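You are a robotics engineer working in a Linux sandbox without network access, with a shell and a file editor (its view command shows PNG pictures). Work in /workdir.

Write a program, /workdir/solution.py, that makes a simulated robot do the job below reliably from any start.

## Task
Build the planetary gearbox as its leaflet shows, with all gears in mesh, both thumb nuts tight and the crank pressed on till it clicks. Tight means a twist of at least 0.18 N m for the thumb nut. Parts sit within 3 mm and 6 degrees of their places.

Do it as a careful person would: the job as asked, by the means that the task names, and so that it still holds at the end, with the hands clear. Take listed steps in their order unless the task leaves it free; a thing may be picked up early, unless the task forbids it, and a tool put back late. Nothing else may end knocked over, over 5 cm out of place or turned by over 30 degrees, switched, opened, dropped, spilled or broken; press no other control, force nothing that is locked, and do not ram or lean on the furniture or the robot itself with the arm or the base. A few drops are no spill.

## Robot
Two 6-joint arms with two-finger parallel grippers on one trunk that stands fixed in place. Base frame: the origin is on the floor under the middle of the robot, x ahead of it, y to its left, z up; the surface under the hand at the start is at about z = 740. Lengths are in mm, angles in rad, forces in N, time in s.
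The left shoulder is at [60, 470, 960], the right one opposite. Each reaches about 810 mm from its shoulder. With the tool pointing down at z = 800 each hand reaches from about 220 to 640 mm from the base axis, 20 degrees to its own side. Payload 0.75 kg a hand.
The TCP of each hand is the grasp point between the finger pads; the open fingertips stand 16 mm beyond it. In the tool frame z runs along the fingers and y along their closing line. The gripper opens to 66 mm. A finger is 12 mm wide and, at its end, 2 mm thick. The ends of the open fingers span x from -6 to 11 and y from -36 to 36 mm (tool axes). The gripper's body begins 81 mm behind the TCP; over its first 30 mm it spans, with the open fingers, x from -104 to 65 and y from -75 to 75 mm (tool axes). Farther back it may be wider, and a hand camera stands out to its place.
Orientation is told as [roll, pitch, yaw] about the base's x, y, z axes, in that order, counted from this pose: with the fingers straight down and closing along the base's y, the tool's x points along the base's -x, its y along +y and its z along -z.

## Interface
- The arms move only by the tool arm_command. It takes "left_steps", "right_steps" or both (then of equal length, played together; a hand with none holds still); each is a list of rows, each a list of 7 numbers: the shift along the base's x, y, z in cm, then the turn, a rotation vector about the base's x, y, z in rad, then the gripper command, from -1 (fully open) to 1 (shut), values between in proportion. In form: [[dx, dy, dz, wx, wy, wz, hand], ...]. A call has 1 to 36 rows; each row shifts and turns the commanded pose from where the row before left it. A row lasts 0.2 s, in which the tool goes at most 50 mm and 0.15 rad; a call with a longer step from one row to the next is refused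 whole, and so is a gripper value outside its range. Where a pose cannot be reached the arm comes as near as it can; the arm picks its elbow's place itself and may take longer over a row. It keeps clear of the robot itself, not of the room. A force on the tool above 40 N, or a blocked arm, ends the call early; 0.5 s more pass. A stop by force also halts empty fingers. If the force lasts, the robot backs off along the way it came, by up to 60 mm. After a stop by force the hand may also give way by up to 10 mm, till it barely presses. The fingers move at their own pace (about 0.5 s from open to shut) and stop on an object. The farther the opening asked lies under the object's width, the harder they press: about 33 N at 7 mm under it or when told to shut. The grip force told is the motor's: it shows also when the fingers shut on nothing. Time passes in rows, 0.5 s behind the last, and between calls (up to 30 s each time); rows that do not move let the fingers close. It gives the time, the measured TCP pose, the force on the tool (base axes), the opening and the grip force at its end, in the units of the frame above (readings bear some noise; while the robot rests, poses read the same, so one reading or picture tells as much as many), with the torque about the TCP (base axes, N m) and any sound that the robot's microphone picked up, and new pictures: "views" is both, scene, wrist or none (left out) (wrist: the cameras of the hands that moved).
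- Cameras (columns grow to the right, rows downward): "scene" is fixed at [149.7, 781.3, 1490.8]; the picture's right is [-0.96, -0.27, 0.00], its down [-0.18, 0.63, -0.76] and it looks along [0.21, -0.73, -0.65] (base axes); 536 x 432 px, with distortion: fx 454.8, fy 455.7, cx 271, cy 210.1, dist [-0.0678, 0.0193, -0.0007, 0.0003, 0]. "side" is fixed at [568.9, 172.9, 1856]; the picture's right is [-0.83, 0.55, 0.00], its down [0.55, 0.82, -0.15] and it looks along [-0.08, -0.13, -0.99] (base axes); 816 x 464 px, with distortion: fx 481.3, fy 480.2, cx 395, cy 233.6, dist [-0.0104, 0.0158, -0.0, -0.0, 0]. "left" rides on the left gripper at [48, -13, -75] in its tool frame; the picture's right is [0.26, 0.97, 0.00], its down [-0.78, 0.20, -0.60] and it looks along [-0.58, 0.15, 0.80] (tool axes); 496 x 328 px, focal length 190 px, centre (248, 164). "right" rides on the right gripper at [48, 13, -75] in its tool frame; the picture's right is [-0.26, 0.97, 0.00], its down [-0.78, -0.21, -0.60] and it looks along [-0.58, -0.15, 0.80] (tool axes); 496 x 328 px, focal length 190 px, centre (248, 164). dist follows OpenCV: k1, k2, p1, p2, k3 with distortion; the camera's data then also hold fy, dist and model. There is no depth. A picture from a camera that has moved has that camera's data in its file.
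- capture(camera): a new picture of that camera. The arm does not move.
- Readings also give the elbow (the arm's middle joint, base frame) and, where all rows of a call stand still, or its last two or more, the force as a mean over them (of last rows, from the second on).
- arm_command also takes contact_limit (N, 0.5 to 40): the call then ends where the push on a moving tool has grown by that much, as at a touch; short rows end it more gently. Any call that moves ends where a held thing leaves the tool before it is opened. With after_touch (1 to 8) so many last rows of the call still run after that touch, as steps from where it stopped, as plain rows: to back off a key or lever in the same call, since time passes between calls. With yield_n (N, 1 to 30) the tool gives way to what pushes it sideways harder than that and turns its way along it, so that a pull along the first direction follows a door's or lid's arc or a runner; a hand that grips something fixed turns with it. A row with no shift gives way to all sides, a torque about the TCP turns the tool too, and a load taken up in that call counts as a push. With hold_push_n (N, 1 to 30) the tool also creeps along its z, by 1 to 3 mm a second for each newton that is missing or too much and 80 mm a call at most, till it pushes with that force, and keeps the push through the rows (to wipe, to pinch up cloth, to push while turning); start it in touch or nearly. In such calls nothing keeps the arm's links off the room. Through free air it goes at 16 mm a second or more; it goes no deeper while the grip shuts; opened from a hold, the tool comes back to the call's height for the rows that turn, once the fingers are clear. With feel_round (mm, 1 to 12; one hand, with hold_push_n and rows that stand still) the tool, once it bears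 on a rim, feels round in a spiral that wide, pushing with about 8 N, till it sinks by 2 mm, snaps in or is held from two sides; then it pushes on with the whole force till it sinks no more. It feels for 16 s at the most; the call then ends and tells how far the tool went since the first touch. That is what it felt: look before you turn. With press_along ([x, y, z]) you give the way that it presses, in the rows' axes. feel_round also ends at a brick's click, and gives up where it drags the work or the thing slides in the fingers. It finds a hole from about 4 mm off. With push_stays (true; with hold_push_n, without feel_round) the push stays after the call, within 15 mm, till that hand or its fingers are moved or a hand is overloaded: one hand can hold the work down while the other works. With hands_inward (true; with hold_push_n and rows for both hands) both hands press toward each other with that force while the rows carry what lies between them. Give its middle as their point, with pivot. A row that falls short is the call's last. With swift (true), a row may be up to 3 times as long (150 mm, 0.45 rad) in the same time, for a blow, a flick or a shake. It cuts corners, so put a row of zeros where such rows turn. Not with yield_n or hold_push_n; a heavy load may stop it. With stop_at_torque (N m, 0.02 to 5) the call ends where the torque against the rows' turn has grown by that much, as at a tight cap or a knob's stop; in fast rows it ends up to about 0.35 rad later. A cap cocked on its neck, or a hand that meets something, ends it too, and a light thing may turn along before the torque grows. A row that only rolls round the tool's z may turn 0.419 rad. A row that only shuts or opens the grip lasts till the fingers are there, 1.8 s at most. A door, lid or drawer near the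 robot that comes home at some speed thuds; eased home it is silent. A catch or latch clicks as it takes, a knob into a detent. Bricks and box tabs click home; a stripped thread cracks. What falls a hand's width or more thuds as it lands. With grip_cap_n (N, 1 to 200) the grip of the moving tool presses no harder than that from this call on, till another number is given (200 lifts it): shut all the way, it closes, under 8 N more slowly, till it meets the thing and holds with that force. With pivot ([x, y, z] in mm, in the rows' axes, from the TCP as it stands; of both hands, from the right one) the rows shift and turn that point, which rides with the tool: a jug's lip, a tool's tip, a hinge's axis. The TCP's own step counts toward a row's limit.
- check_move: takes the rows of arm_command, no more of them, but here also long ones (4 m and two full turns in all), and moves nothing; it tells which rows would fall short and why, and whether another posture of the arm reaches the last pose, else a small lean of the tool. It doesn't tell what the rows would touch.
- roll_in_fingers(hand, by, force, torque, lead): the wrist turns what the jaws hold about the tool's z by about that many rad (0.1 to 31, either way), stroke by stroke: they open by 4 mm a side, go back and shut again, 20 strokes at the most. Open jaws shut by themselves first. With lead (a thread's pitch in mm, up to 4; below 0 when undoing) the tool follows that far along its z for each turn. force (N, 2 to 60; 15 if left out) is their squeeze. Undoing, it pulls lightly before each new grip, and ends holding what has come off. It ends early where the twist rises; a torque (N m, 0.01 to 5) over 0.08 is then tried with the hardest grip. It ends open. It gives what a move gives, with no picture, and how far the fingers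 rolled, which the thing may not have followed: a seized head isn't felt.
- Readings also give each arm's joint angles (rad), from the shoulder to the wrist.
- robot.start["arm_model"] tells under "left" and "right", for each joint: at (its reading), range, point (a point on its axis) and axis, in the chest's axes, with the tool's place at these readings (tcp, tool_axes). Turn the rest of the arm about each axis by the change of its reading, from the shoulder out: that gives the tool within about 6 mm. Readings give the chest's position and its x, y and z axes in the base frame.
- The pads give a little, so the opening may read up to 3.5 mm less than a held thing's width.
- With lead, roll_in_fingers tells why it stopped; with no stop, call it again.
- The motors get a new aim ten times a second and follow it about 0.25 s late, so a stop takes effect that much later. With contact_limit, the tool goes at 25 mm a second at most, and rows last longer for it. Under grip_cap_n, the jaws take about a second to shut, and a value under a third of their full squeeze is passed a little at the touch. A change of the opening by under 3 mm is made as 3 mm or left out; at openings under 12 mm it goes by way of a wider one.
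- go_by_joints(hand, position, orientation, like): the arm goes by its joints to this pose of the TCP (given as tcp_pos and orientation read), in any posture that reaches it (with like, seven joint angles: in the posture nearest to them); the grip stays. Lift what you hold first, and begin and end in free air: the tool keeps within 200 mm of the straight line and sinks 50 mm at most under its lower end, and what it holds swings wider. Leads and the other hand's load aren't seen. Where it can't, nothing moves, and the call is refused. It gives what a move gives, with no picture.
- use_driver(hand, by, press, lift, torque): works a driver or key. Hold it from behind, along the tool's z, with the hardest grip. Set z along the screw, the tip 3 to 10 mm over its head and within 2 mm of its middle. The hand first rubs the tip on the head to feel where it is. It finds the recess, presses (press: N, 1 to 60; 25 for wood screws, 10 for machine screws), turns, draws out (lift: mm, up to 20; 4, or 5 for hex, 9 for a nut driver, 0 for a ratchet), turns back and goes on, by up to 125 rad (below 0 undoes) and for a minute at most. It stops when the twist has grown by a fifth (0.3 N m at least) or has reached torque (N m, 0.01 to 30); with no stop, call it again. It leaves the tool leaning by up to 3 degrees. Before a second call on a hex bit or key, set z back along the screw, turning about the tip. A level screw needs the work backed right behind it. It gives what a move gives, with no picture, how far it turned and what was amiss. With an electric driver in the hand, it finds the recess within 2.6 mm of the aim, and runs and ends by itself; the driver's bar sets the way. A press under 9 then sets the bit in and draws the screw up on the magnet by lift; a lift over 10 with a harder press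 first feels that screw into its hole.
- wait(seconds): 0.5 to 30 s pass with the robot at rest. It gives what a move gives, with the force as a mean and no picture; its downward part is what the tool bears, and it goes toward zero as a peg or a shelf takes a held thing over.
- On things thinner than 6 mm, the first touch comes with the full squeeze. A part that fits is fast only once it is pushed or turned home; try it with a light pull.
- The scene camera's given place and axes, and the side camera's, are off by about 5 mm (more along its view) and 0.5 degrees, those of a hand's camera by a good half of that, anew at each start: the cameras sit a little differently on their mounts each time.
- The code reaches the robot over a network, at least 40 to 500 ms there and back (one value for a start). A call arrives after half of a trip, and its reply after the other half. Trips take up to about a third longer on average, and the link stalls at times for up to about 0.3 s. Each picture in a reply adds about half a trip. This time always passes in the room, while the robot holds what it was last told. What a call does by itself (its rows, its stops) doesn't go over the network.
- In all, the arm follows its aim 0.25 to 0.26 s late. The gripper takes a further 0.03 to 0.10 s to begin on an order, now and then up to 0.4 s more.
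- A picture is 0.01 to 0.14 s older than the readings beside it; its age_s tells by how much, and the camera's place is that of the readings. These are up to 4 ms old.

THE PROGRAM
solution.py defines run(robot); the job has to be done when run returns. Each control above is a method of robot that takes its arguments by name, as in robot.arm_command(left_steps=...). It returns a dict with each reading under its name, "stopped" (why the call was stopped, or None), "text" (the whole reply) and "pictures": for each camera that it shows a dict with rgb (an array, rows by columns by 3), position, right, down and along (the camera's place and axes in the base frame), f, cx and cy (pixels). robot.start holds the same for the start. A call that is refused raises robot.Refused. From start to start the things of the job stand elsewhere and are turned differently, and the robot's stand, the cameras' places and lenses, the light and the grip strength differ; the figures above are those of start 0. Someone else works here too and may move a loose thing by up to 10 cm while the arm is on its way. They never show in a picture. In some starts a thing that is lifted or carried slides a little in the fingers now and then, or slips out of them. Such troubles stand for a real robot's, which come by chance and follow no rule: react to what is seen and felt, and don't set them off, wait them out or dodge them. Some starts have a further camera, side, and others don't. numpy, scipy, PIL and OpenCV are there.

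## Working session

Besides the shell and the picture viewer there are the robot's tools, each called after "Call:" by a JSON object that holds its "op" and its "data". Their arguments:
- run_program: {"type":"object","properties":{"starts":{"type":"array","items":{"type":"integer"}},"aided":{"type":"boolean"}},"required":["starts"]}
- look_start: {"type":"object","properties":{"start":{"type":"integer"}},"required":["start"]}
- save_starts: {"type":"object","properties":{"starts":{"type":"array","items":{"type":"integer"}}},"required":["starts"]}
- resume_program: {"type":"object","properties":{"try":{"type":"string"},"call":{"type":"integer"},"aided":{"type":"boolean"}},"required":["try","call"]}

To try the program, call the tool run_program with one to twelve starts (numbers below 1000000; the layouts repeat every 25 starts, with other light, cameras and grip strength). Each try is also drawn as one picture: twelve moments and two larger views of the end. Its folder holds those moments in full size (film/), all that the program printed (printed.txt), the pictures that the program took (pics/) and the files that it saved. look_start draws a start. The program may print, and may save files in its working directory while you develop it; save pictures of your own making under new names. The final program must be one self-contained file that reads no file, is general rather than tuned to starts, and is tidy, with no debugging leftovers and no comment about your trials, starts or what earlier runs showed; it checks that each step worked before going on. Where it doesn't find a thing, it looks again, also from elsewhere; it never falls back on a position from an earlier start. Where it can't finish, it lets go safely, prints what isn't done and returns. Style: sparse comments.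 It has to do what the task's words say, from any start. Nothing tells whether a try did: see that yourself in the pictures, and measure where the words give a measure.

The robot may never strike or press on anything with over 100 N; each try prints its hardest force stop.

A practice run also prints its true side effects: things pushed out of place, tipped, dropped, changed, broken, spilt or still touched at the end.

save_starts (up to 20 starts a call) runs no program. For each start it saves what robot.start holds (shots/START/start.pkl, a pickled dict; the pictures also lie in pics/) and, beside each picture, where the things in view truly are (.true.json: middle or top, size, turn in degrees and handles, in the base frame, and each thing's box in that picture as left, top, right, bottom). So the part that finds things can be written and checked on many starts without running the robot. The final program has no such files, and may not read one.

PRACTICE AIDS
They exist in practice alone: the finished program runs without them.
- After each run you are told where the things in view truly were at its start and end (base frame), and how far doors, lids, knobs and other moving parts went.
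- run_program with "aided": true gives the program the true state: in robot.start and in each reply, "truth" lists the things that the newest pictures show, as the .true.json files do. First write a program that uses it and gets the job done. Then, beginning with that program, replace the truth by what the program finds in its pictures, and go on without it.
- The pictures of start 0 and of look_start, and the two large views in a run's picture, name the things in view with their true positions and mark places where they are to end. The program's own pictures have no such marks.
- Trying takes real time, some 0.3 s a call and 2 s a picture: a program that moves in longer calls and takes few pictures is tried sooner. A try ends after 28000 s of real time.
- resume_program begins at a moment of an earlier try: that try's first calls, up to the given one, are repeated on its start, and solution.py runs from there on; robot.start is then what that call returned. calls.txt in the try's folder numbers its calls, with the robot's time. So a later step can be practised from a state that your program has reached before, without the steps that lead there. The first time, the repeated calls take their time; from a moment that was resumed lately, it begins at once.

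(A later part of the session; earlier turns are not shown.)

```bash
cd /workdir; ls; wc -l src/*.py dev/*.py; cat src/a_geom.py src/b_shape.py src/c_parts.py
```

```text
__pycache__
dev
pics
runs
shots
solution.py
src
start0
  104 src/a_geom.py
  135 src/b_shape.py
   64 src/c_parts.py
  156 src/d_vision.py
  237 src/e_arm.py
  212 src/f_find.py
  226 src/g_bench.py
   29 dev/cal5.py
   34 dev/cal5b.py
   13 dev/crop.py
   29 dev/det.py
   53 dev/dims.py
    8 dev/dims2.py
   29 dev/fing0.py
   57 dev/fing1.py
   21 dev/hyst.py
   10 dev/hyst2.py
   23 dev/kin.py
   17 dev/lag.py
    9 dev/layouts.py
   29 dev/lib.py
   34 dev/ov.py
   16 dev/plot.py
   32 dev/pnp0.py
    5 dev/prof.py
   14 dev/sheet.py
   11 dev/show.py
    9 dev/summ.py
   15 dev/t1.py
   25 dev/t2.py
   15 dev/t3.py
   11 dev/tri.py
   69 dev/wrap.py
   26 dev/x1.py
   49 dev/x_lib.py
 1826 total
"""Builds the planetary gearbox with two soft arms, guided by the hand cameras."""
import functools
import itertools

import cv2
import numpy as np
from scipy.spatial import ConvexHull
from scipy.spatial.transform import Rotation

PI = np.pi
DEG = PI / 180
TABLE = 740.0
UP = np.array([0.0, 0.0, 1.0])
DOWN = np.diag([-1.0, 1.0, -1.0])
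norm = np.linalg.norm


# ---------------------------------------------------------------- poses

def rot(w):
    return cv2.Rodrigues(np.asarray(w, float))[0]


def rotvec(R):
    axis = np.array([R[2, 1] - R[1, 2], R[0, 2] - R[2, 0], R[1, 0] - R[0, 1]]) / 2
    cosine = (np.trace(R) - 1) / 2
    return unit(axis) * np.arctan2(norm(axis), cosine) if cosine > -0.9 else Rotation.from_matrix(R).as_rotvec()


def rot_y(a):
    return rot([0, a, 0])


def rot_z(a):
    return rot([0, 0, a])


def pose(p=(0, 0, 0), R=None):
    T = np.eye(4)
    T[:3, 3] = p
    if R is not None:
        T[:3, :3] = R
    return T


def flat_pose(x, y, z=TABLE, yaw=0.0):
    return pose([x, y, z], rot_z(yaw))


def inv(T):
    return pose(-T[:3, :3].T @ T[:3, 3], T[:3, :3].T)


def apply(T, P):
    return np.asarray(P, float) @ T[:3, :3].T + T[:3, 3]


def nudged(T, x):
    """T shifted by x[:3] and turned by x[3:], in its own axes."""
    return T @ pose(x[:3], rot(x[3:]))


def offset(A, B):
    D = inv(A) @ B
    return np.r_[D[:3, 3], rotvec(D[:3, :3])]


def shifted(T, d):
    return pose(d) @ T


def turned(T, w, about):
    return pose(about) @ pose(R=rot(w)) @ pose(-np.asarray(about, float)) @ T


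def unit(v):
    return v / (norm(v, axis=-1, keepdims=True) + 1e-12)


def wrap(a, period=2 * PI):
    return (a + period / 2) % period - period / 2


def heading(v):
    return np.arctan2(v[1], v[0])


def yaw_of(T):
    return heading(T[:, 0])


def tilt_of(T):
    return np.arccos(np.clip(T[2, 2], -1, 1))


def polar(r, a):
    return np.array([r * np.cos(a), r * np.sin(a), 0.0])


def aligning(a, b):
    """The shortest rotation vector that takes direction a to b."""
    axis = np.cross(a, b)
    return unit(axis) * np.arctan2(norm(axis), np.dot(a, b))


# ---------------------------------------------------------------- shapes

class Shape:
    """A part made of upright cylinders (x, y, r, z0, z1), convex blocks and bores.

    It keeps sample points along its edges, and voxels to tell what it hides."""
    CELL = 0.5

    def __init__(self, paint, rounds=(), blocks=(), bores=(), metal=(), spacing=1.6):
        self.paint, self.spacing = paint, spacing
        self.rounds = [(*c, True) for c in rounds] + [(*c, False) for c in metal]
        corners = [np.array([[x - r, y - r, z0], [x + r, y + r, z1]]) for x, y, r, z0, z1, _ in self.rounds]
        corners = np.vstack(corners + list(blocks))
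        self.low, self.high = corners.min(0), corners.max(0)
        self.origin = self.low - 2 * self.CELL
        self.solid = np.zeros(((self.high - self.origin) / self.CELL).astype(int) + 3, bool)
        edges = []
        for x, y, r, z0, z1, painted in self.rounds:
            self._fill_round(x, y, r, z0, z1, True)
            edges += [self._rim(x, y, r, z0, 1, -1, painted), self._rim(x, y, r, z1, 1, 1, painted)]
        cut = [(x, y, r, z0, z1, False) for x, y, r, z0, z1 in bores]
        for c in cut:
            self._fill_round(*c)
        for block in blocks:
            edges += self._add_block(block)
        for c in cut:
            if c[2] < 20:
                self._fill_round(*c)
        for x, y, r, z0, z1 in bores:
            edges += [self._rim(x, y, r, z0, -1, -1, True), self._rim(x, y, r, z1, -1, 1, True)]
        edges = np.vstack(edges)
        P, N1, N2 = edges[:, :3], edges[:, 6:9], edges[:, 9:12]
        free = ~self.holds(P + 0.7 * N1 - 0.3 * N2) & ~self.holds(P + 0.7 * N2 - 0.3 * N1)
        blunt = (N1 * N2).sum(1) > 0.5
        self.edges = edges[np.where(blunt, ~self.holds(P + 0.6 * unit(N1 + N2)), free)]
        sides = [self._rim(x, y, r, z, 1, 1, 0)[:, :3] for x, y, r, z0, z1, _ in self.rounds for z in np.arange(z0 + 4, z1, 6)]
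        skin = np.vstack([self.edges[:, :3], *sides])
        self.skin = skin[np.unique((skin / 3).round(), axis=0, return_index=True)[1]]

    def _cells(self, low, high):
        a, b = ((np.array([low, high]) - self.origin) / self.CELL).astype(int)
        box = tuple(slice(max(i, 0), min(j + 1, n)) for i, j, n in zip(a, b, self.solid.shape))
        axes = [(np.arange(s.start, s.stop) + 0.5) * self.CELL + o for s, o in zip(box, self.origin)]
        return self.solid[box], np.meshgrid(*axes, indexing="ij", sparse=True)

    def _fill_round(self, x, y, r, z0, z1, value):
        cells, (X, Y, Z) = self._cells([x - r, y - r, z0], [x + r, y + r, z1])
        cells[((X - x) ** 2 + (Y - y) ** 2 < r * r) & (Z > z0) & (Z < z1)] = value

    def _rim(self, x, y, r, z, outward, upward, painted):
        a = np.linspace(0, 2 * PI, max(16, int(2 * PI * r / self.spacing)), endpoint=False)
        c, s, o = np.cos(a), np.sin(a), np.zeros(len(a))
        return np.c_[x + r * c, y + r * s, o + z, -s, c, o, outward * c, outward * s, o, o, o, o + upward, o + painted]

    def _add_block(self, V):
        hull = ConvexHull(V)
        cells, (X, Y, Z) = self._cells(V.min(0), V.max(0))
        inside = True
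        for a, b, c, d in np.unique(hull.equations.round(5), axis=0):
            inside = inside & (a * X + b * Y + c * Z + d < 0)
        cells |= inside
        edges = []
        for i, others in enumerate(hull.neighbors):
            for j in others[others > i]:
                n1, n2 = hull.equations[i, :3], hull.equations[j, :3]
                if n1 @ n2 < 0.99:
                    a, b = V[np.intersect1d(hull.simplices[i], hull.simplices[j])]
                    n = int(norm(b - a) / self.spacing + 0.3)
                    along = (np.arange(n)[:, None] + 0.5) / max(n, 1)
                    edges.append(np.c_[a + along * (b - a), np.tile(np.r_[unit(b - a), n1, n2, 1], (n, 1))])
        return edges

    def holds(self, P):
        i = ((P - self.origin) / self.CELL).astype(np.int32)
        np.clip(i, 0, np.array(self.solid.shape, np.int32) - 1, out=i)
        return self.solid[i[..., 0], i[..., 1], i[..., 2]]

    def blocks_rays(self, eye, P, beyond=False):
        """Whether the part lies on the way from the eye to each point (or behind it)."""
        length = norm(P - eye, axis=1)
        D = (P - eye) / length[:, None] + 1e-9
        a, b = (self.low - eye) / D, (self.high - eye) / D
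        near, far = np.maximum(np.minimum(a, b).max(1), 0), np.maximum(a, b).min(1)
        near, far = (np.maximum(near, length), far) if beyond else (near, np.minimum(far, length))
        hit = np.zeros(len(P), bool)
        k = np.flatnonzero(far > near)
        if len(k):
            n = int(min((far - near)[k].max() / 0.9, 70)) + 2
            t = near[k, None] + (far - near)[k, None] * np.linspace(0, 1, n)
            hit[k] = self.holds(eye + t[..., None] * D[k, None]).any(1)
        return hit

    def outline(self, eye):
        """The edge points seen from the eye: place, tangent, outward direction, and whether
        the part's paint ends there."""
        rows = [self.edges]
        for x, y, r, z0, z1, painted in self.rounds:
            d = eye[:2] - [x, y]
            if norm(d) > r + 1:
                z = np.arange(z0 + 1, z1 - 0.5, self.spacing)
                for side in (-1, 1):
                    n = polar(1, heading(d) + side * np.arccos(r / norm(d)))
                    toward = 0.1 * np.r_[unit(d), 0]
                    row = np.r_[x + r * n[0], y + r * n[1], 0, UP, n + toward, n - toward, painted]
                    rows.append(row + np.outer(z, np.eye(13)[2]))
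        E = np.vstack(rows)
        view = unit(eye - E[:, :3])
        f1, f2 = (E[:, 6:9] * view).sum(1), (E[:, 9:12] * view).sum(1)
        rim = (f1 > 0) != (f2 > 0)
        crease = (np.minimum(f1, f2) > 0.15) & ((E[:, 6:9] * E[:, 9:12]).sum(1) < 0.3)
        keep = (rim | crease) & (np.abs((E[:, 3:6] * view).sum(1)) < 0.97)
        E, view, rim = E[keep], view[keep], rim[keep]
        P, mean = E[:, :3], unit(E[:, 6:9] + E[:, 9:12])
        out = unit(np.cross(E[:, 3:6], view))
        out *= np.where((out * mean).sum(1) < 0, -1, 1)[:, None]
        probe = P + 0.6 * np.where(rim[:, None], out, mean)
        seen = ~self.blocks_rays(eye, probe)
        border = rim & (E[:, 12] > 0) & ~self.blocks_rays(eye, probe + 0.3 * out, beyond=True)
        return P[seen], E[seen, 3:6], out[seen], border[seen]


def slab(outline, z0, z1):
    return np.array([[x, y, z] for z in (z0, z1) for x, y in outline], float)


def around(block, n, phase=0.0):
    return [block @ rot_z(phase + 2 * PI * k / n).T for k in range(n)]


def tooth(root, tip, root_half, tip_half, z0, z1, point=2.0, drop=1.5):
    """A tooth on the x axis, with pointed ends."""
    flanks = slab([(root, -root_half), (root, root_half), (tip, -tip_half), (tip, tip_half)], z0 + point, z1 - point)
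    return np.vstack([flanks, [[root, 0, z0], [root, 0, z1], [tip, 0, z0 + drop], [tip, 0, z1 - drop]]])


# ---------------------------------------------------------------- the parts

STUD_X, PIN_R = 62.0, 30.0
D = dict(plate=6.0, spacer_r=8.8, spacer_h=28.0, stud_r=2.8, stud_h=92.0, post_r=5.0, post_h=60.5, sx=62.0,
         root=12.0, tip=17.1, rh=2.2, th=0.6, point=1.4, drop=0.9, pl_hole=5.2, pl_phase=0.0,
         ring_r=54.2, ring_root=47.8, ring_tip=43.0, rrh=2.9, rth=0.7, ear_r=8.3, ear_hole=3.5, ring_phase=0.0, rpoint=1.5, rdrop=0.6,
         g_r=23.7, g_h=12.6, g_p0=14.0, g_p1=19.0, g_top=30.0, pin=4.7, pin_r=30.0, arm_end=36.5, arm_w=6.3, arm_root=13.0, arm_w0=12.1, hub_r=16.0, c_hole=5.2,
         r_p0=17.0, r_p1=22.0, r_top=33.0, r_phase=0.0,
         s_h=15.0, s_r1=9.0, s_h1=25.0, s_r2=6.0, s_top=36.0, s_phase=0.0,
         b_hole=5.3, b_r=12.0, b_h=9.0, br_hole=9.5, br_ear=3.2, n_r=12.5, n_z=4.0, n_hole=3.3,
         k_hub=12.0, k_hub_h=14.0, k_len=35.5, k_w=7.0, k_end=42.0, k_a1=8.0, k_knob=6.2, k_top=31.0, k_hole=6.2)


def build(name, D=D):
    from types import SimpleNamespace
    d = SimpleNamespace(**D)

    def gear(z1, phase):
        return around(tooth(d.root - 0.5, d.tip, d.rh, d.th, 0, z1, d.point, d.drop), 12, phase)

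    def arms(z0, z1):
        return around(slab([(d.arm_root - 8, -d.arm_w0), (d.arm_root - 8, d.arm_w0), (d.arm_end, -d.arm_w), (d.arm_end, d.arm_w)], z0, z1), 3)

    def pins(z0, z1):
        return [(*polar(d.pin_r, k * 2 * PI / 3)[:2], d.pin, z0, z1) for k in range(3)]

    def rect(x, y, z):
        return slab([(-x, -y), (x, -y), (x, y), (-x, y)], 0, z)
    if name == "base":
        studs = [(s * d.sx, 0, r, z0, z1) for s in (-1, 1) for r, z0, z1 in ((d.spacer_r, d.plate, d.spacer_h), (d.stud_r, d.spacer_h, d.stud_h))]
        return Shape(None, studs + [(0, 0, d.post_r, d.plate, d.post_h)], [rect(78, 55, d.plate)], spacing=2.5)
    if name == "bearing":
        return Shape(None, [(0, 0, d.b_r, 0, d.b_h)], bores=[(0, 0, d.b_hole, 0, d.b_h)], spacing=1.0)
    if name == "planet":
        return Shape("yellow", [(0, 0, d.root, 0, 14)], gear(14, d.pl_phase), [(0, 0, d.pl_hole, 0, 14)], spacing=1.3)
    if name == "ring":
        return Shape("blue", [(0, 0, d.ring_r, 0, 20)] + [(s * d.sx, 0, d.ear_r, 0, 20) for s in (-1, 1)],
                     around(tooth(d.ring_root + 0.5, d.ring_tip, d.rrh, d.rth, 0, 20, d.rpoint, d.rdrop), 36, d.ring_phase),
                     [(0, 0, d.ring_root, 0, 20)] + [(s * d.sx, 0, d.ear_hole, 0, 20) for s in (-1, 1)], spacing=2.2)
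    if name == "green":
        return Shape("green", [(0, 0, d.g_r, 0, d.g_h), (0, 0, d.hub_r, d.g_h, d.g_p1)], arms(d.g_p0, d.g_p1), [(0, 0, d.c_hole, 0, d.g_p1)], pins(d.g_p1, d.g_top))
    if name == "red":
        return Shape("red", [(0, 0, d.root, 0, d.r_p0), (0, 0, d.hub_r, d.r_p0, d.r_p1)], arms(d.r_p0, d.r_p1) + gear(d.r_p0 + 1, d.r_phase),
                     [(0, 0, d.c_hole, 0, d.r_p1)], pins(d.r_p1, d.r_top))
    if name == "sun":
        return Shape(None, [(0, 0, d.root, 0, d.s_h), (0, 0, d.s_r1, d.s_h, d.s_h1), (0, 0, d.s_r2, d.s_h1, d.s_top)], gear(d.s_h, d.s_phase), spacing=1.3)
    if name == "bridge":
        return Shape("black", blocks=[rect(72, 18, 8)], bores=[(0, 0, d.br_hole, 0, 8)] + [(s * d.sx, 0, d.br_ear, 0, 8) for s in (-1, 1)], spacing=2.0)
    if name == "nut":
        return Shape("black", [(0, 0, d.n_r, d.n_z, 14)], bores=[(0, 0, d.n_hole, 0, 14)], metal=[(0, 0, 8, 0, d.n_z)], spacing=1.0)
    if name == "crank":
        return Shape("orange", [(0, 0, d.k_hub, 0, d.k_hub_h), (d.k_len, 0, d.k_knob, d.k_a1, d.k_top)],
                     [slab([(8, -d.k_w), (8, d.k_w), (d.k_end, -d.k_w), (d.k_end, d.k_w)], 0, d.k_a1)], [(0, 0, d.k_hole, 0, d.k_hub_h)], spacing=1.2)


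SHAPES = {n: build(n) for n in "base bearing planet ring green red sun bridge nut crank".split()}


PERIOD = dict(base=PI, bearing=0, planet=PI / 6, ring=PI, green=2 * PI / 3, red=2 * PI / 3, sun=PI / 6, bridge=PI, nut=0, crank=2 * PI)
COUNT = dict(base=1, bearing=1, planet=6, ring=2, green=1, red=1, sun=1, bridge=1, nut=2, crank=1)
# How the parts can lie on the table: upright, but the crank also on either side.
RESTS = {name: [np.eye(4)] for name in SHAPES}
RESTS["crank"] += [pose([0, 0, 12], rot_y(6.8 * DEG) @ rot([side * 92 * DEG, 0, 0])) for side in (-1, 1)]
```

```bash
cd /workdir; cat src/d_vision.py src/e_arm.py
```

```text
# ---------------------------------------------------------------- pictures

def ramp(x, low, high):
    return np.clip((x - low) / (high - low), 0, 1)


def sample(image, uv):
    flat = uv.reshape(len(uv), -1, 2).astype(np.float32)
    out = cv2.remap(image, flat, None, cv2.INTER_LINEAR, borderMode=cv2.BORDER_REPLICATE)
    return out.reshape(uv.shape[:-1] + image.shape[2:])


def slopes(image):
    return np.dstack([cv2.Sobel(image, cv2.CV_32F, 1, 0), cv2.Sobel(image, cv2.CV_32F, 0, 1)]) / 8


class Picture:
    """A picture, white balanced so that the table top reads 1."""

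    def __init__(self, shot):
        self.shot, self.arm, self.q = shot, None, None
        self.read = pose(shot["position"], np.c_[shot["right"], shot["down"], shot["along"]])
        self.f, self.centre = shot["f"], np.array([shot["cx"], shot["cy"]]) - 0.5
        self.raw = shot["rgb"].astype(np.float32)
        self.size = np.array(self.raw.shape[1::-1])
        self.free = np.ones(self.raw.shape[:2], np.float32)
        self.balance(self.raw[::3, ::3].reshape(-1, 3))

    def balance(self, pixels):
        level = pixels.mean(1)
        grey = pixels[(np.ptp(pixels, axis=1) < 0.22 * level) & (level > 75) & (level < 235)]
        self.rgb = self.raw / (np.median(grey, 0) if len(grey) > 100 else np.full(3, 150, np.float32))
        self._paints = {}

    @property
    def eye(self):
        return self.arm.eye(self.q)

    def project(self, Q):
        return Q[..., :2] / np.maximum(Q[..., 2:], 1.0) * self.f + self.centre

    def rays(self, uv):
        uv = (np.asarray(uv, float) - self.centre) / self.f
        return unit(np.concatenate([uv, np.ones(uv.shape[:-1] + (1,))], -1))

    def inside(self, uv, margin=2):
        return ((uv > margin) & (uv < self.size - 1 - margin)).all(-1)

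    def paint(self, name):
        """How much each pixel looks like that paint, from 0 to 1."""
        if name not in self._paints:
            r, g, b = cv2.split(cv2.GaussianBlur(self.rgb, (0, 0), 0.6))
            top = np.maximum(np.maximum(r, g), b) + 0.08
            low = np.minimum(np.minimum(r, g), b)
            hue, tint = (g - b) / np.maximum(r - b, 0.02), (top - 0.08 - low) / top
            self._paints[name] = {
                "yellow": lambda: ramp((r - b) / top, 0.18, 0.38) * ramp(hue, 0.48, 0.6) * ramp(hue, 1.2, 1.05),
                "orange": lambda: ramp((r - b) / top, 0.25, 0.45) * ramp(hue, 0.15, 0.24) * ramp(hue, 0.58, 0.48),
                "red": lambda: ramp((r - g) / top, 0.15, 0.33) * ramp(hue, 0.24, 0.14),
                "green": lambda: ramp((g - r) / top, 0.12, 0.28) * ramp((g - b) / top, 0.08, 0.18),
                "blue": lambda: ramp((b - r) / top, 0.2, 0.38) * ramp((b - g) / top, 0.1, 0.2),
                "black": lambda: ramp(top, 0.9, 0.65) * ramp(tint, 0.4, 0.25),
                "paper": lambda: ramp(low, 1.12, 1.3),
                "table": lambda: ramp(low, 0.5, 0.65) * ramp(low, 1.35, 1.18) * ramp(tint, 0.25, 0.15),
                "metal": lambda: cv2.dilate(ramp(norm(slopes(g), axis=2), 0.012, 0.04), np.ones((3, 3)))
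                * ramp(cv2.blur(tint, (5, 5)), 0.26, 0.16) * ramp(cv2.blur(g, (7, 7)), 0.55, 0.7),
            }[name]().astype(np.float32)
        return self._paints[name]


class Edges:
    """The places across a model's edges where the picture has an edge."""
    STEP, PEAKS = 0.5, 4

    def __init__(self, pic, T, parts, screens, reach):
        eye, found, whole = inv(T)[:3, 3], [], 1
        for shape, place in parts:
            P, along, out, border = shape.outline(apply(inv(place), eye))
            P, along, out = apply(place, P), along @ place[:3, :3].T, out @ place[:3, :3].T
            Q, whole = apply(T, P), whole + len(P)
            uv = pic.project(Q)
            keep = pic.inside(uv, 3) & (Q[:, 2] > 15)
            if keep.any():
                keep &= sample(pic.free, uv[:, None])[:, 0] > 0.5
            for other, spot in [*parts, *screens]:
                if spot is not place and keep.any():
                    back = inv(spot)
                    keep[keep] = ~other.blocks_rays(apply(back, eye), apply(back, P[keep] + 0.7 * out[keep]))
            if keep.any():
                P, uv = P[keep], uv[keep]
                t = unit(pic.project(apply(T, P + 0.1 * along[keep])) - uv)
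                n = t[:, ::-1] * [1, -1]
                n *= np.sign(((pic.project(apply(T, P + 0.1 * out[keep])) - uv) * n).sum(1) + 1e-9)[:, None]
                found.append((P, uv, n, *self._peaks(pic, uv, n, t, reach, shape.paint, border[keep])))
        self.count = sum(len(f[0]) for f in found)
        self.share = self.count / whole
        if found:
            self.P, self.uv, self.n, self.at, self.power, self.worth = map(np.concatenate, zip(*found))

    def _peaks(self, pic, uv, n, t, reach, paint, border):
        s = np.arange(-reach - 2, reach + 2.1, self.STEP)
        line = uv[:, None] + s[:, None] * n[:, None]
        colour = sum(sample(pic.rgb, line + k * t[:, None]) for k in (-0.7, 0, 0.7)) / 3
        slope = norm(colour[:, 2:] - colour[:, :-2], axis=2) / (2 * self.STEP * np.sqrt(3))
        slope = cv2.GaussianBlur(slope, (5, 1), 0.9)[:, 2:-2]
        power = slope ** 2 / (slope ** 2 + (0.035 * (colour[:, 3:-3].mean(2) + 0.3)) ** 2)
        worth = np.ones(len(uv))
        if paint:
            like = sample(pic.paint(paint), line)
            within, beyond = like[:, :-6], like[:, 6:]
            power *= np.where(border[:, None], 0.05 + 0.95 * within * (1 - 0.75 * beyond),
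                              0.05 + 0.95 * np.maximum(within, beyond))
            worth[~border] = 0.6
        power *= (sample(pic.free, line[:, 3:-3]) > 0.5) & pic.inside(line[:, 3:-3], 1)
        a, b, c = slope[:, :-2], slope[:, 1:-1], slope[:, 2:]
        power = power[:, 1:-1] * ((b > a) & (b >= c)) * (0.5 + 0.5 * b / (b.max(1, keepdims=True) + 1e-6))
        at = s[4:-4] + self.STEP * np.clip(0.5 * (a - c) / np.minimum(a - 2 * b + c, -1e-9), -1, 1)
        best = np.argsort(-power, axis=1)[:, :self.PEAKS]
        return np.take_along_axis(at, best, 1), np.take_along_axis(power, best, 1), worth

    def pull(self, pic, T, width):
        """Residuals across the edges at pose T, their weights and their Jacobian."""
        Q = apply(T, self.P)
        gap = self.at - ((pic.project(Q) - self.uv) * self.n).sum(1)[:, None]
        w = self.power * np.exp(-0.5 * (gap / width) ** 2)
        mass = w.sum(1)
        residual = (w * gap).sum(1) / (mass + 1e-9)
        g = np.c_[self.n, -(self.n * Q[:, :2]).sum(1) / Q[:, 2]] * (pic.f / Q[:, 2:]) @ T[:3, :3]
        return residual, self.worth * 1.2 * mass / (mass + 0.2), np.c_[g, np.cross(self.P, g)], w.max(1)


class Fit:
    def __init__(self, T, score=0.0, count=0, share=0.0, info=None):
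        self.T, self.score, self.count, self.share = T, score, count, share
        self.info = np.zeros((6, 6)) if info is None else info


def fit_pose(pic, parts, T, spread, screens=(), reaches=(8, 4, 2), prior=None):
    """Fits rigidly joined (shape, place) parts to a picture. T takes their frame to the
    camera's; spread is its doubt in mm and rad along their axes. The screens, given in
    the camera's frame, only hide."""
    prior = T if prior is None else prior
    stiff = np.diag(np.asarray(spread, float) ** -2.0)
    for reach in reaches:
        edges = Edges(pic, T, parts, [(s, inv(T) @ place) for s, place in screens], reach + 1)
        if edges.count < 12:
            return Fit(T)
        for width in np.maximum(reach * np.array([0.6, 0.6, 0.5, 0.4, 0.3, 0.3]), 0.7):
            r, w, J, near = edges.pull(pic, T, width)
            w = w / (1 + 0.4 * width ** 2)
            info = J.T @ (J * w[:, None])
            T = nudged(T, np.linalg.solve(info + stiff, J.T @ (w * r) + stiff @ offset(T, prior)))
    near = edges.pull(pic, T, 0.9)[3]
    return Fit(T, float(np.average(near, weights=edges.worth)), edges.count, edges.share, info)



# ---------------------------------------------------------------- the hand

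OPEN, TIP = 66.0, 16.0
SEEN_AT = np.array([0.0, -0.48, 1.0])


def prism(profile, y0, y1):
    return np.array([[x, y, z] for y in (y0, y1) for x, z in profile], float)


# Convex blocks in the tool's axes; a finger's y counts from its pad.
FINGER = [np.vstack([prism([(-2.5, 16), (8, 16)], 0, 1.6), prism([(-21.5, -40), (19.5, -40)], 5.3, 25)]),
          prism([(19, -39), (25, -47), (27.6, -52), (27.6, -57), (24, -60.5), (19, -61), (-24, -61), (-21.5, -40)], 6, 25),
          prism([(20, -60), (22, -78), (-24, -78), (-24, -60)], 6, 26)]
BODY = [prism([(-40, -79), (40, -79), (40, -150), (-40, -150)], -76, 76),
        prism([(-104, -81), (-40, -81), (-40, -150), (-110, -150)], -28, 28),
        prism([(38, -70), (66, -78), (70, -130), (38, -130)], -36, 36)]
FINGER_PLANES, BODY_PLANES = ([np.unique(ConvexHull(b).equations.round(4), axis=0) for b in part] for part in (FINGER, BODY))


def hand_gap(T, width, points):
    """How far the points stay from the hand with its tool at T."""
    P = apply(inv(T), points)
    beside = np.c_[P[:, 0], np.abs(P[:, 1]) - width / 2, P[:, 2]]
    low = apply(T, np.vstack(BODY))[:, 2].min() - TABLE - 10
    return min(low, *((Q @ planes[:, :3].T + planes[:, 3]).max(1).min(initial=99.0)
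                      for Q, blocks in ((beside, FINGER_PLANES), (P, BODY_PLANES)) for planes in blocks))


class FingerLines:
    """The long straight edges of the open fingers, as the hand's camera sees them."""
    paint = "black"

    def __init__(self, width):
        rows = []
        for a, b, out in (([8.95, 3.07, 12], [15.5, 16.69, -20], 1), ([-4.07, 0.6, 11], [-18.15, 4.34, -30], -1)):
            for side in (-1, 1):
                P = (np.linspace(a, b, 32) + [0, width / 2, 0]) * [1, side, 1]
                rows.append(np.c_[P, np.tile(np.r_[unit(P[-1] - P[0]), out, 0.5 * out * side, 0], (32, 1))])
        self.rows = np.vstack(rows)

    def outline(self, eye):
        return self.rows[:, :3], self.rows[:, 3:6], self.rows[:, 6:], np.ones(len(self.rows), bool)


# ---------------------------------------------------------------- the arms

class Arm:
    """One arm. Poses are true ones as far as its calibration knows; q are joint readings."""
    LOW = np.array([-2.9, -1.7, 0.4, -2.9, 0.25, -2.98])
    HIGH = np.array([2.9, 1.15, 2.95, 2.9, 2.12, 2.98])
    SAG = np.array([0, 20, 9, 0, 0, 0]) * 1e-3
    PLAY = np.array([7, 14, 4, 3, 3, 5]) * 1e-3
    # Doubts of the calibration: joint zeros, the shoulder's place, the hand's seat.
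    DOUBT = np.r_[np.full(6, 2.5 * DEG), np.full(3, 3.0), np.full(3, 1.5), np.full(3, 0.4 * DEG)]

    def __init__(self, robot, name):
        self.robot, self.name = robot, name
        self.side = -1 if name == "left" else 1
        self.shoulder = np.array([60.0, -470.0 * self.side, 960.0])
        self.errors = np.zeros(len(self.DOUBT))
        self.grip, self.held, self.carried = -1.0, None, None
        self.take(robot.start)
        self.mount = self.told_mount = inv(self.reading) @ Picture(robot.start["pictures"][name]).read
        self.lag = np.array([self.SAG + self.PLAY, self.SAG - self.PLAY])
        self.forget_aim()

    def take(self, reply):
        turn = Rotation.from_euler("xyz", reply[self.name + "_orientation"]).as_matrix()
        self.reading = pose(reply[self.name + "_tcp_pos"], turn @ DOWN)
        self.q = self.joints(self.reading)
        self.width = reply[self.name + "_gripper_width"]
        self.force = np.array(reply[self.name + "_ft_force"])
        self.reply = reply

    def forget_aim(self):
        self.aim = self.q - self.lag.mean(0)
        self.way = np.zeros(6)

    def forward(self, q):
        R = rot_z(self.side * q[0]) @ rot_y(q[1])
        p = self.shoulder + R @ [60, 0, 300]
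        R = R @ rot_y(q[2])
        wrist = p + 300 * R[:, 2]
        R = R @ rot_z(self.side * q[3]) @ rot_y(q[4]) @ rot_z(self.side * q[5])
        return pose(wrist + 200 * R[:, 2], R)

    def joints(self, T):
        w = T[:3, 3] - 200 * T[:3, 2] - self.shoulder
        upper, crook = np.hypot(60, 300), np.arctan2(60, 300)
        bend = np.arccos(np.clip((w @ w - upper ** 2 - 300 ** 2) / (600 * upper), -1, 1))
        lift = np.arctan2(norm(w[:2]), w[2]) - np.arctan2(300 * np.sin(bend), upper + 300 * np.cos(bend))
        M = (rot_z(heading(w)) @ rot_y(lift + bend)).T @ T[:3, :3]
        return np.array([self.side * heading(w), lift - crook, bend + crook, self.side * heading(M[:, 2]),
                         np.arccos(np.clip(M[2, 2], -1, 1)), self.side * np.arctan2(M[2, 1], -M[2, 0])])

    def tool_at(self, q, errors=None):
        e = self.errors if errors is None else errors
        return nudged(shifted(self.forward(q + e[:6]), e[6:9]), e[9:15])

    @property
    def tool(self):
        return self.tool_at(self.q)

    def solve(self, T):
        e = self.errors
        return self.joints(shifted(T, -e[6:9]) @ inv(nudged(np.eye(4), e[9:15]))) - e[:6]

    def room(self, T):
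        """How far the joints stay from their ends at T, in rad; below zero it is out of reach."""
        q = self.solve(T)
        return min((q - self.LOW).min(), (self.HIGH - q).min())

    def path(self, poses, pace):
        """Joint readings row by row, straight from pose to pose and eased at both ends."""
        rows, q0 = [], self.q
        for T in poses:
            q1 = self.solve(T)
            p0, p1 = self.forward(q0)[:3, 3], self.forward(q1)[:3, 3]
            turn = max(norm(offset(self.forward(q0), self.forward(q1))[3:]), abs(q1[5] - q0[5]))
            n = int(max(norm(p1 - p0) / pace, turn / 0.11)) + 1
            steps = np.r_[0.4, np.ones(n - 1), 0.7, 0.3] if n > 1 else np.ones(1)
            for s in np.cumsum(steps) / steps.sum():
                rows.append(self.joints(pose(p0 + s * (p1 - p0), self.forward(q0 + s * (q1 - q0))[:3, :3])))
            q0 = q1
        return rows

    def go(self, *poses, pace=32.0, free=True, **options):
        """Moves through the poses, aiming beyond each joint's friction. Tells why it stopped, if it did."""
        aims, last, way = [], self.q, np.zeros(6)
        for q in self.path(poses, pace):
            moves = np.abs(q - last) > 4e-4
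            way = np.where(moves, np.sign(q - last), way)
            last = np.where(moves, q, last)
            aims.append(q - self.lag.mean(0) + way * (self.lag[0] - self.lag[1]) / 2)
        before = self.q
        stopped = self.play(aims, **options)
        if free and not stopped:
            self.learn(way, np.abs(self.q - before).max() > 0.05)
        return stopped

    def learn(self, way, far):
        for j in np.flatnonzero(way):
            k = int(way[j] > 0)
            miss = self.q[j] - self.aim[j] - self.lag[k, j]
            self.lag[k, j] += miss * (0.8 if far else 0.5)
            self.lag[1 - k, j] += miss * (0.8 if far else 0.25)
        middle = self.lag.mean(0)
        play = np.clip((self.lag[0] - self.lag[1]) / 2, 0.4 * self.PLAY, 1.8 * self.PLAY)
        self.lag = np.array([middle + play, middle - play])

    def play(self, aims, still=1, **options):
        rows, A = [], self.forward(self.aim)
        for q in aims:
            B = self.forward(q)
            shift, turn = B[:3, 3] - A[:3, 3], rotvec(B[:3, :3] @ A[:3, :3].T)
            n = int(max(norm(shift) / 48, norm(turn) / 0.145)) + 1
            rows += [[*(shift / n / 10), *(turn / n), self.grip]] * n
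            A = B
        rows += [[0, 0, 0, 0, 0, 0, self.grip]] * still
        for k in range(0, len(rows), 36):
            self.take(self.robot.arm_command(**{self.name + "_steps": rows[k:k + 36]}, **options))
            if self.reply["stopped"]:
                self.forget_aim()
                return self.reply["stopped"]
        self.aim = aims[-1] if aims else self.aim
        return None

    def miss(self, T):
        return T[:3, 3] - self.tool[:3, 3]

    def settle(self, T, across=0.6, height=1.2, tries=5):
        for _ in range(tries):
            miss = self.miss(T)
            if norm(miss[:2]) < across and abs(miss[2]) < height and norm(offset(self.tool, T)[3:]) < 0.012 + 0.006 * across:
                break
            self.go(T)

    def set_opening(self, width):
        self.grip = float(np.clip(1 - 2 * width / OPEN, -1, 1))

    def open_to(self, width, **options):
        self.set_opening(width)
        return self.play([], still=3, **options)

    def look(self):
        return self.view(self.robot.capture(camera=self.name)["pictures"][self.name])

    def view(self, shot):
        """A picture of the hand's camera, with its place and with the fingers masked."""
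        pic = Picture(shot)
        pic.arm, pic.q = self, self.joints(pic.read @ inv(self.told_mount))
        hidden = np.zeros(pic.free.shape, np.uint8)
        for side in (-1, 1):
            for block, margin in zip(FINGER, (4, 9, 12)):
                uv = pic.project(apply(inv(self.mount), (block + [0, self.width / 2, 0]) * [1, side, 1]))
                hull = cv2.convexHull(np.clip(uv, -3000, 3000).round().astype(np.int32))
                cv2.fillConvexPoly(hidden, hull, 1)
                cv2.polylines(hidden, [hull], True, 1, margin)
        pic.free = 1 - hidden.astype(np.float32)
        v, u = np.nonzero(pic.free[::4, ::4])
        eye = pic.eye
        rays = pic.rays(4 * np.c_[u, v]) @ eye[:3, :3].T
        x = eye[0, 3] + rays[:, 0] * (eye[2, 3] - TABLE) / np.maximum(-rays[:, 2], 1e-3)
        near = (x > 250) & (x < 660)
        if near.sum() > 400:
            pic.balance(pic.raw[4 * v[near], 4 * u[near]])
        return pic

    def eye(self, q, errors=None):
        return self.tool_at(q, errors) @ self.mount

    def find_mount(self, shots):
        """Where the camera sits, from how the open fingers show in its pictures."""
        lines, told = [(FingerLines(self.width), np.eye(4))], inv(self.told_mount)
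        spread, found = [3, 3, 3, 0.001, 0.001, 0.001], []
        for shot in shots:
            pic = Picture(shot)
            fits = [fit_pose(pic, lines, nudged(told, [x, y, 0, 0, 0, 0]), spread, reaches=(10, 5, 2), prior=told)
                    for x, y in ((0, 0), (4, 0), (-4, 0), (0, 4), (0, -4))]
            best = max(fits, key=lambda fit: fit.score)
            if best.score > 0.55:
                found.append(offset(told, best.T))
        if found:
            self.mount = inv(nudged(told, np.median(found, 0)))

    def viewpoint(self, point, distance, turn=0.0, lean=0.0):
        """A tool pose within reach that shows the point clear of the fingers, or None."""
        out = heading(point - self.shoulder)
        for tilt in np.arange(lean, 56 * DEG, 5 * DEG):
            R = rot_z(out) @ rot_y(-tilt) @ rot_z(turn - out) @ DOWN
            T = pose(point - R @ apply(self.mount, distance * unit(SEEN_AT)), R)
            if self.room(T) > 0.05:
                return T
        return None
```

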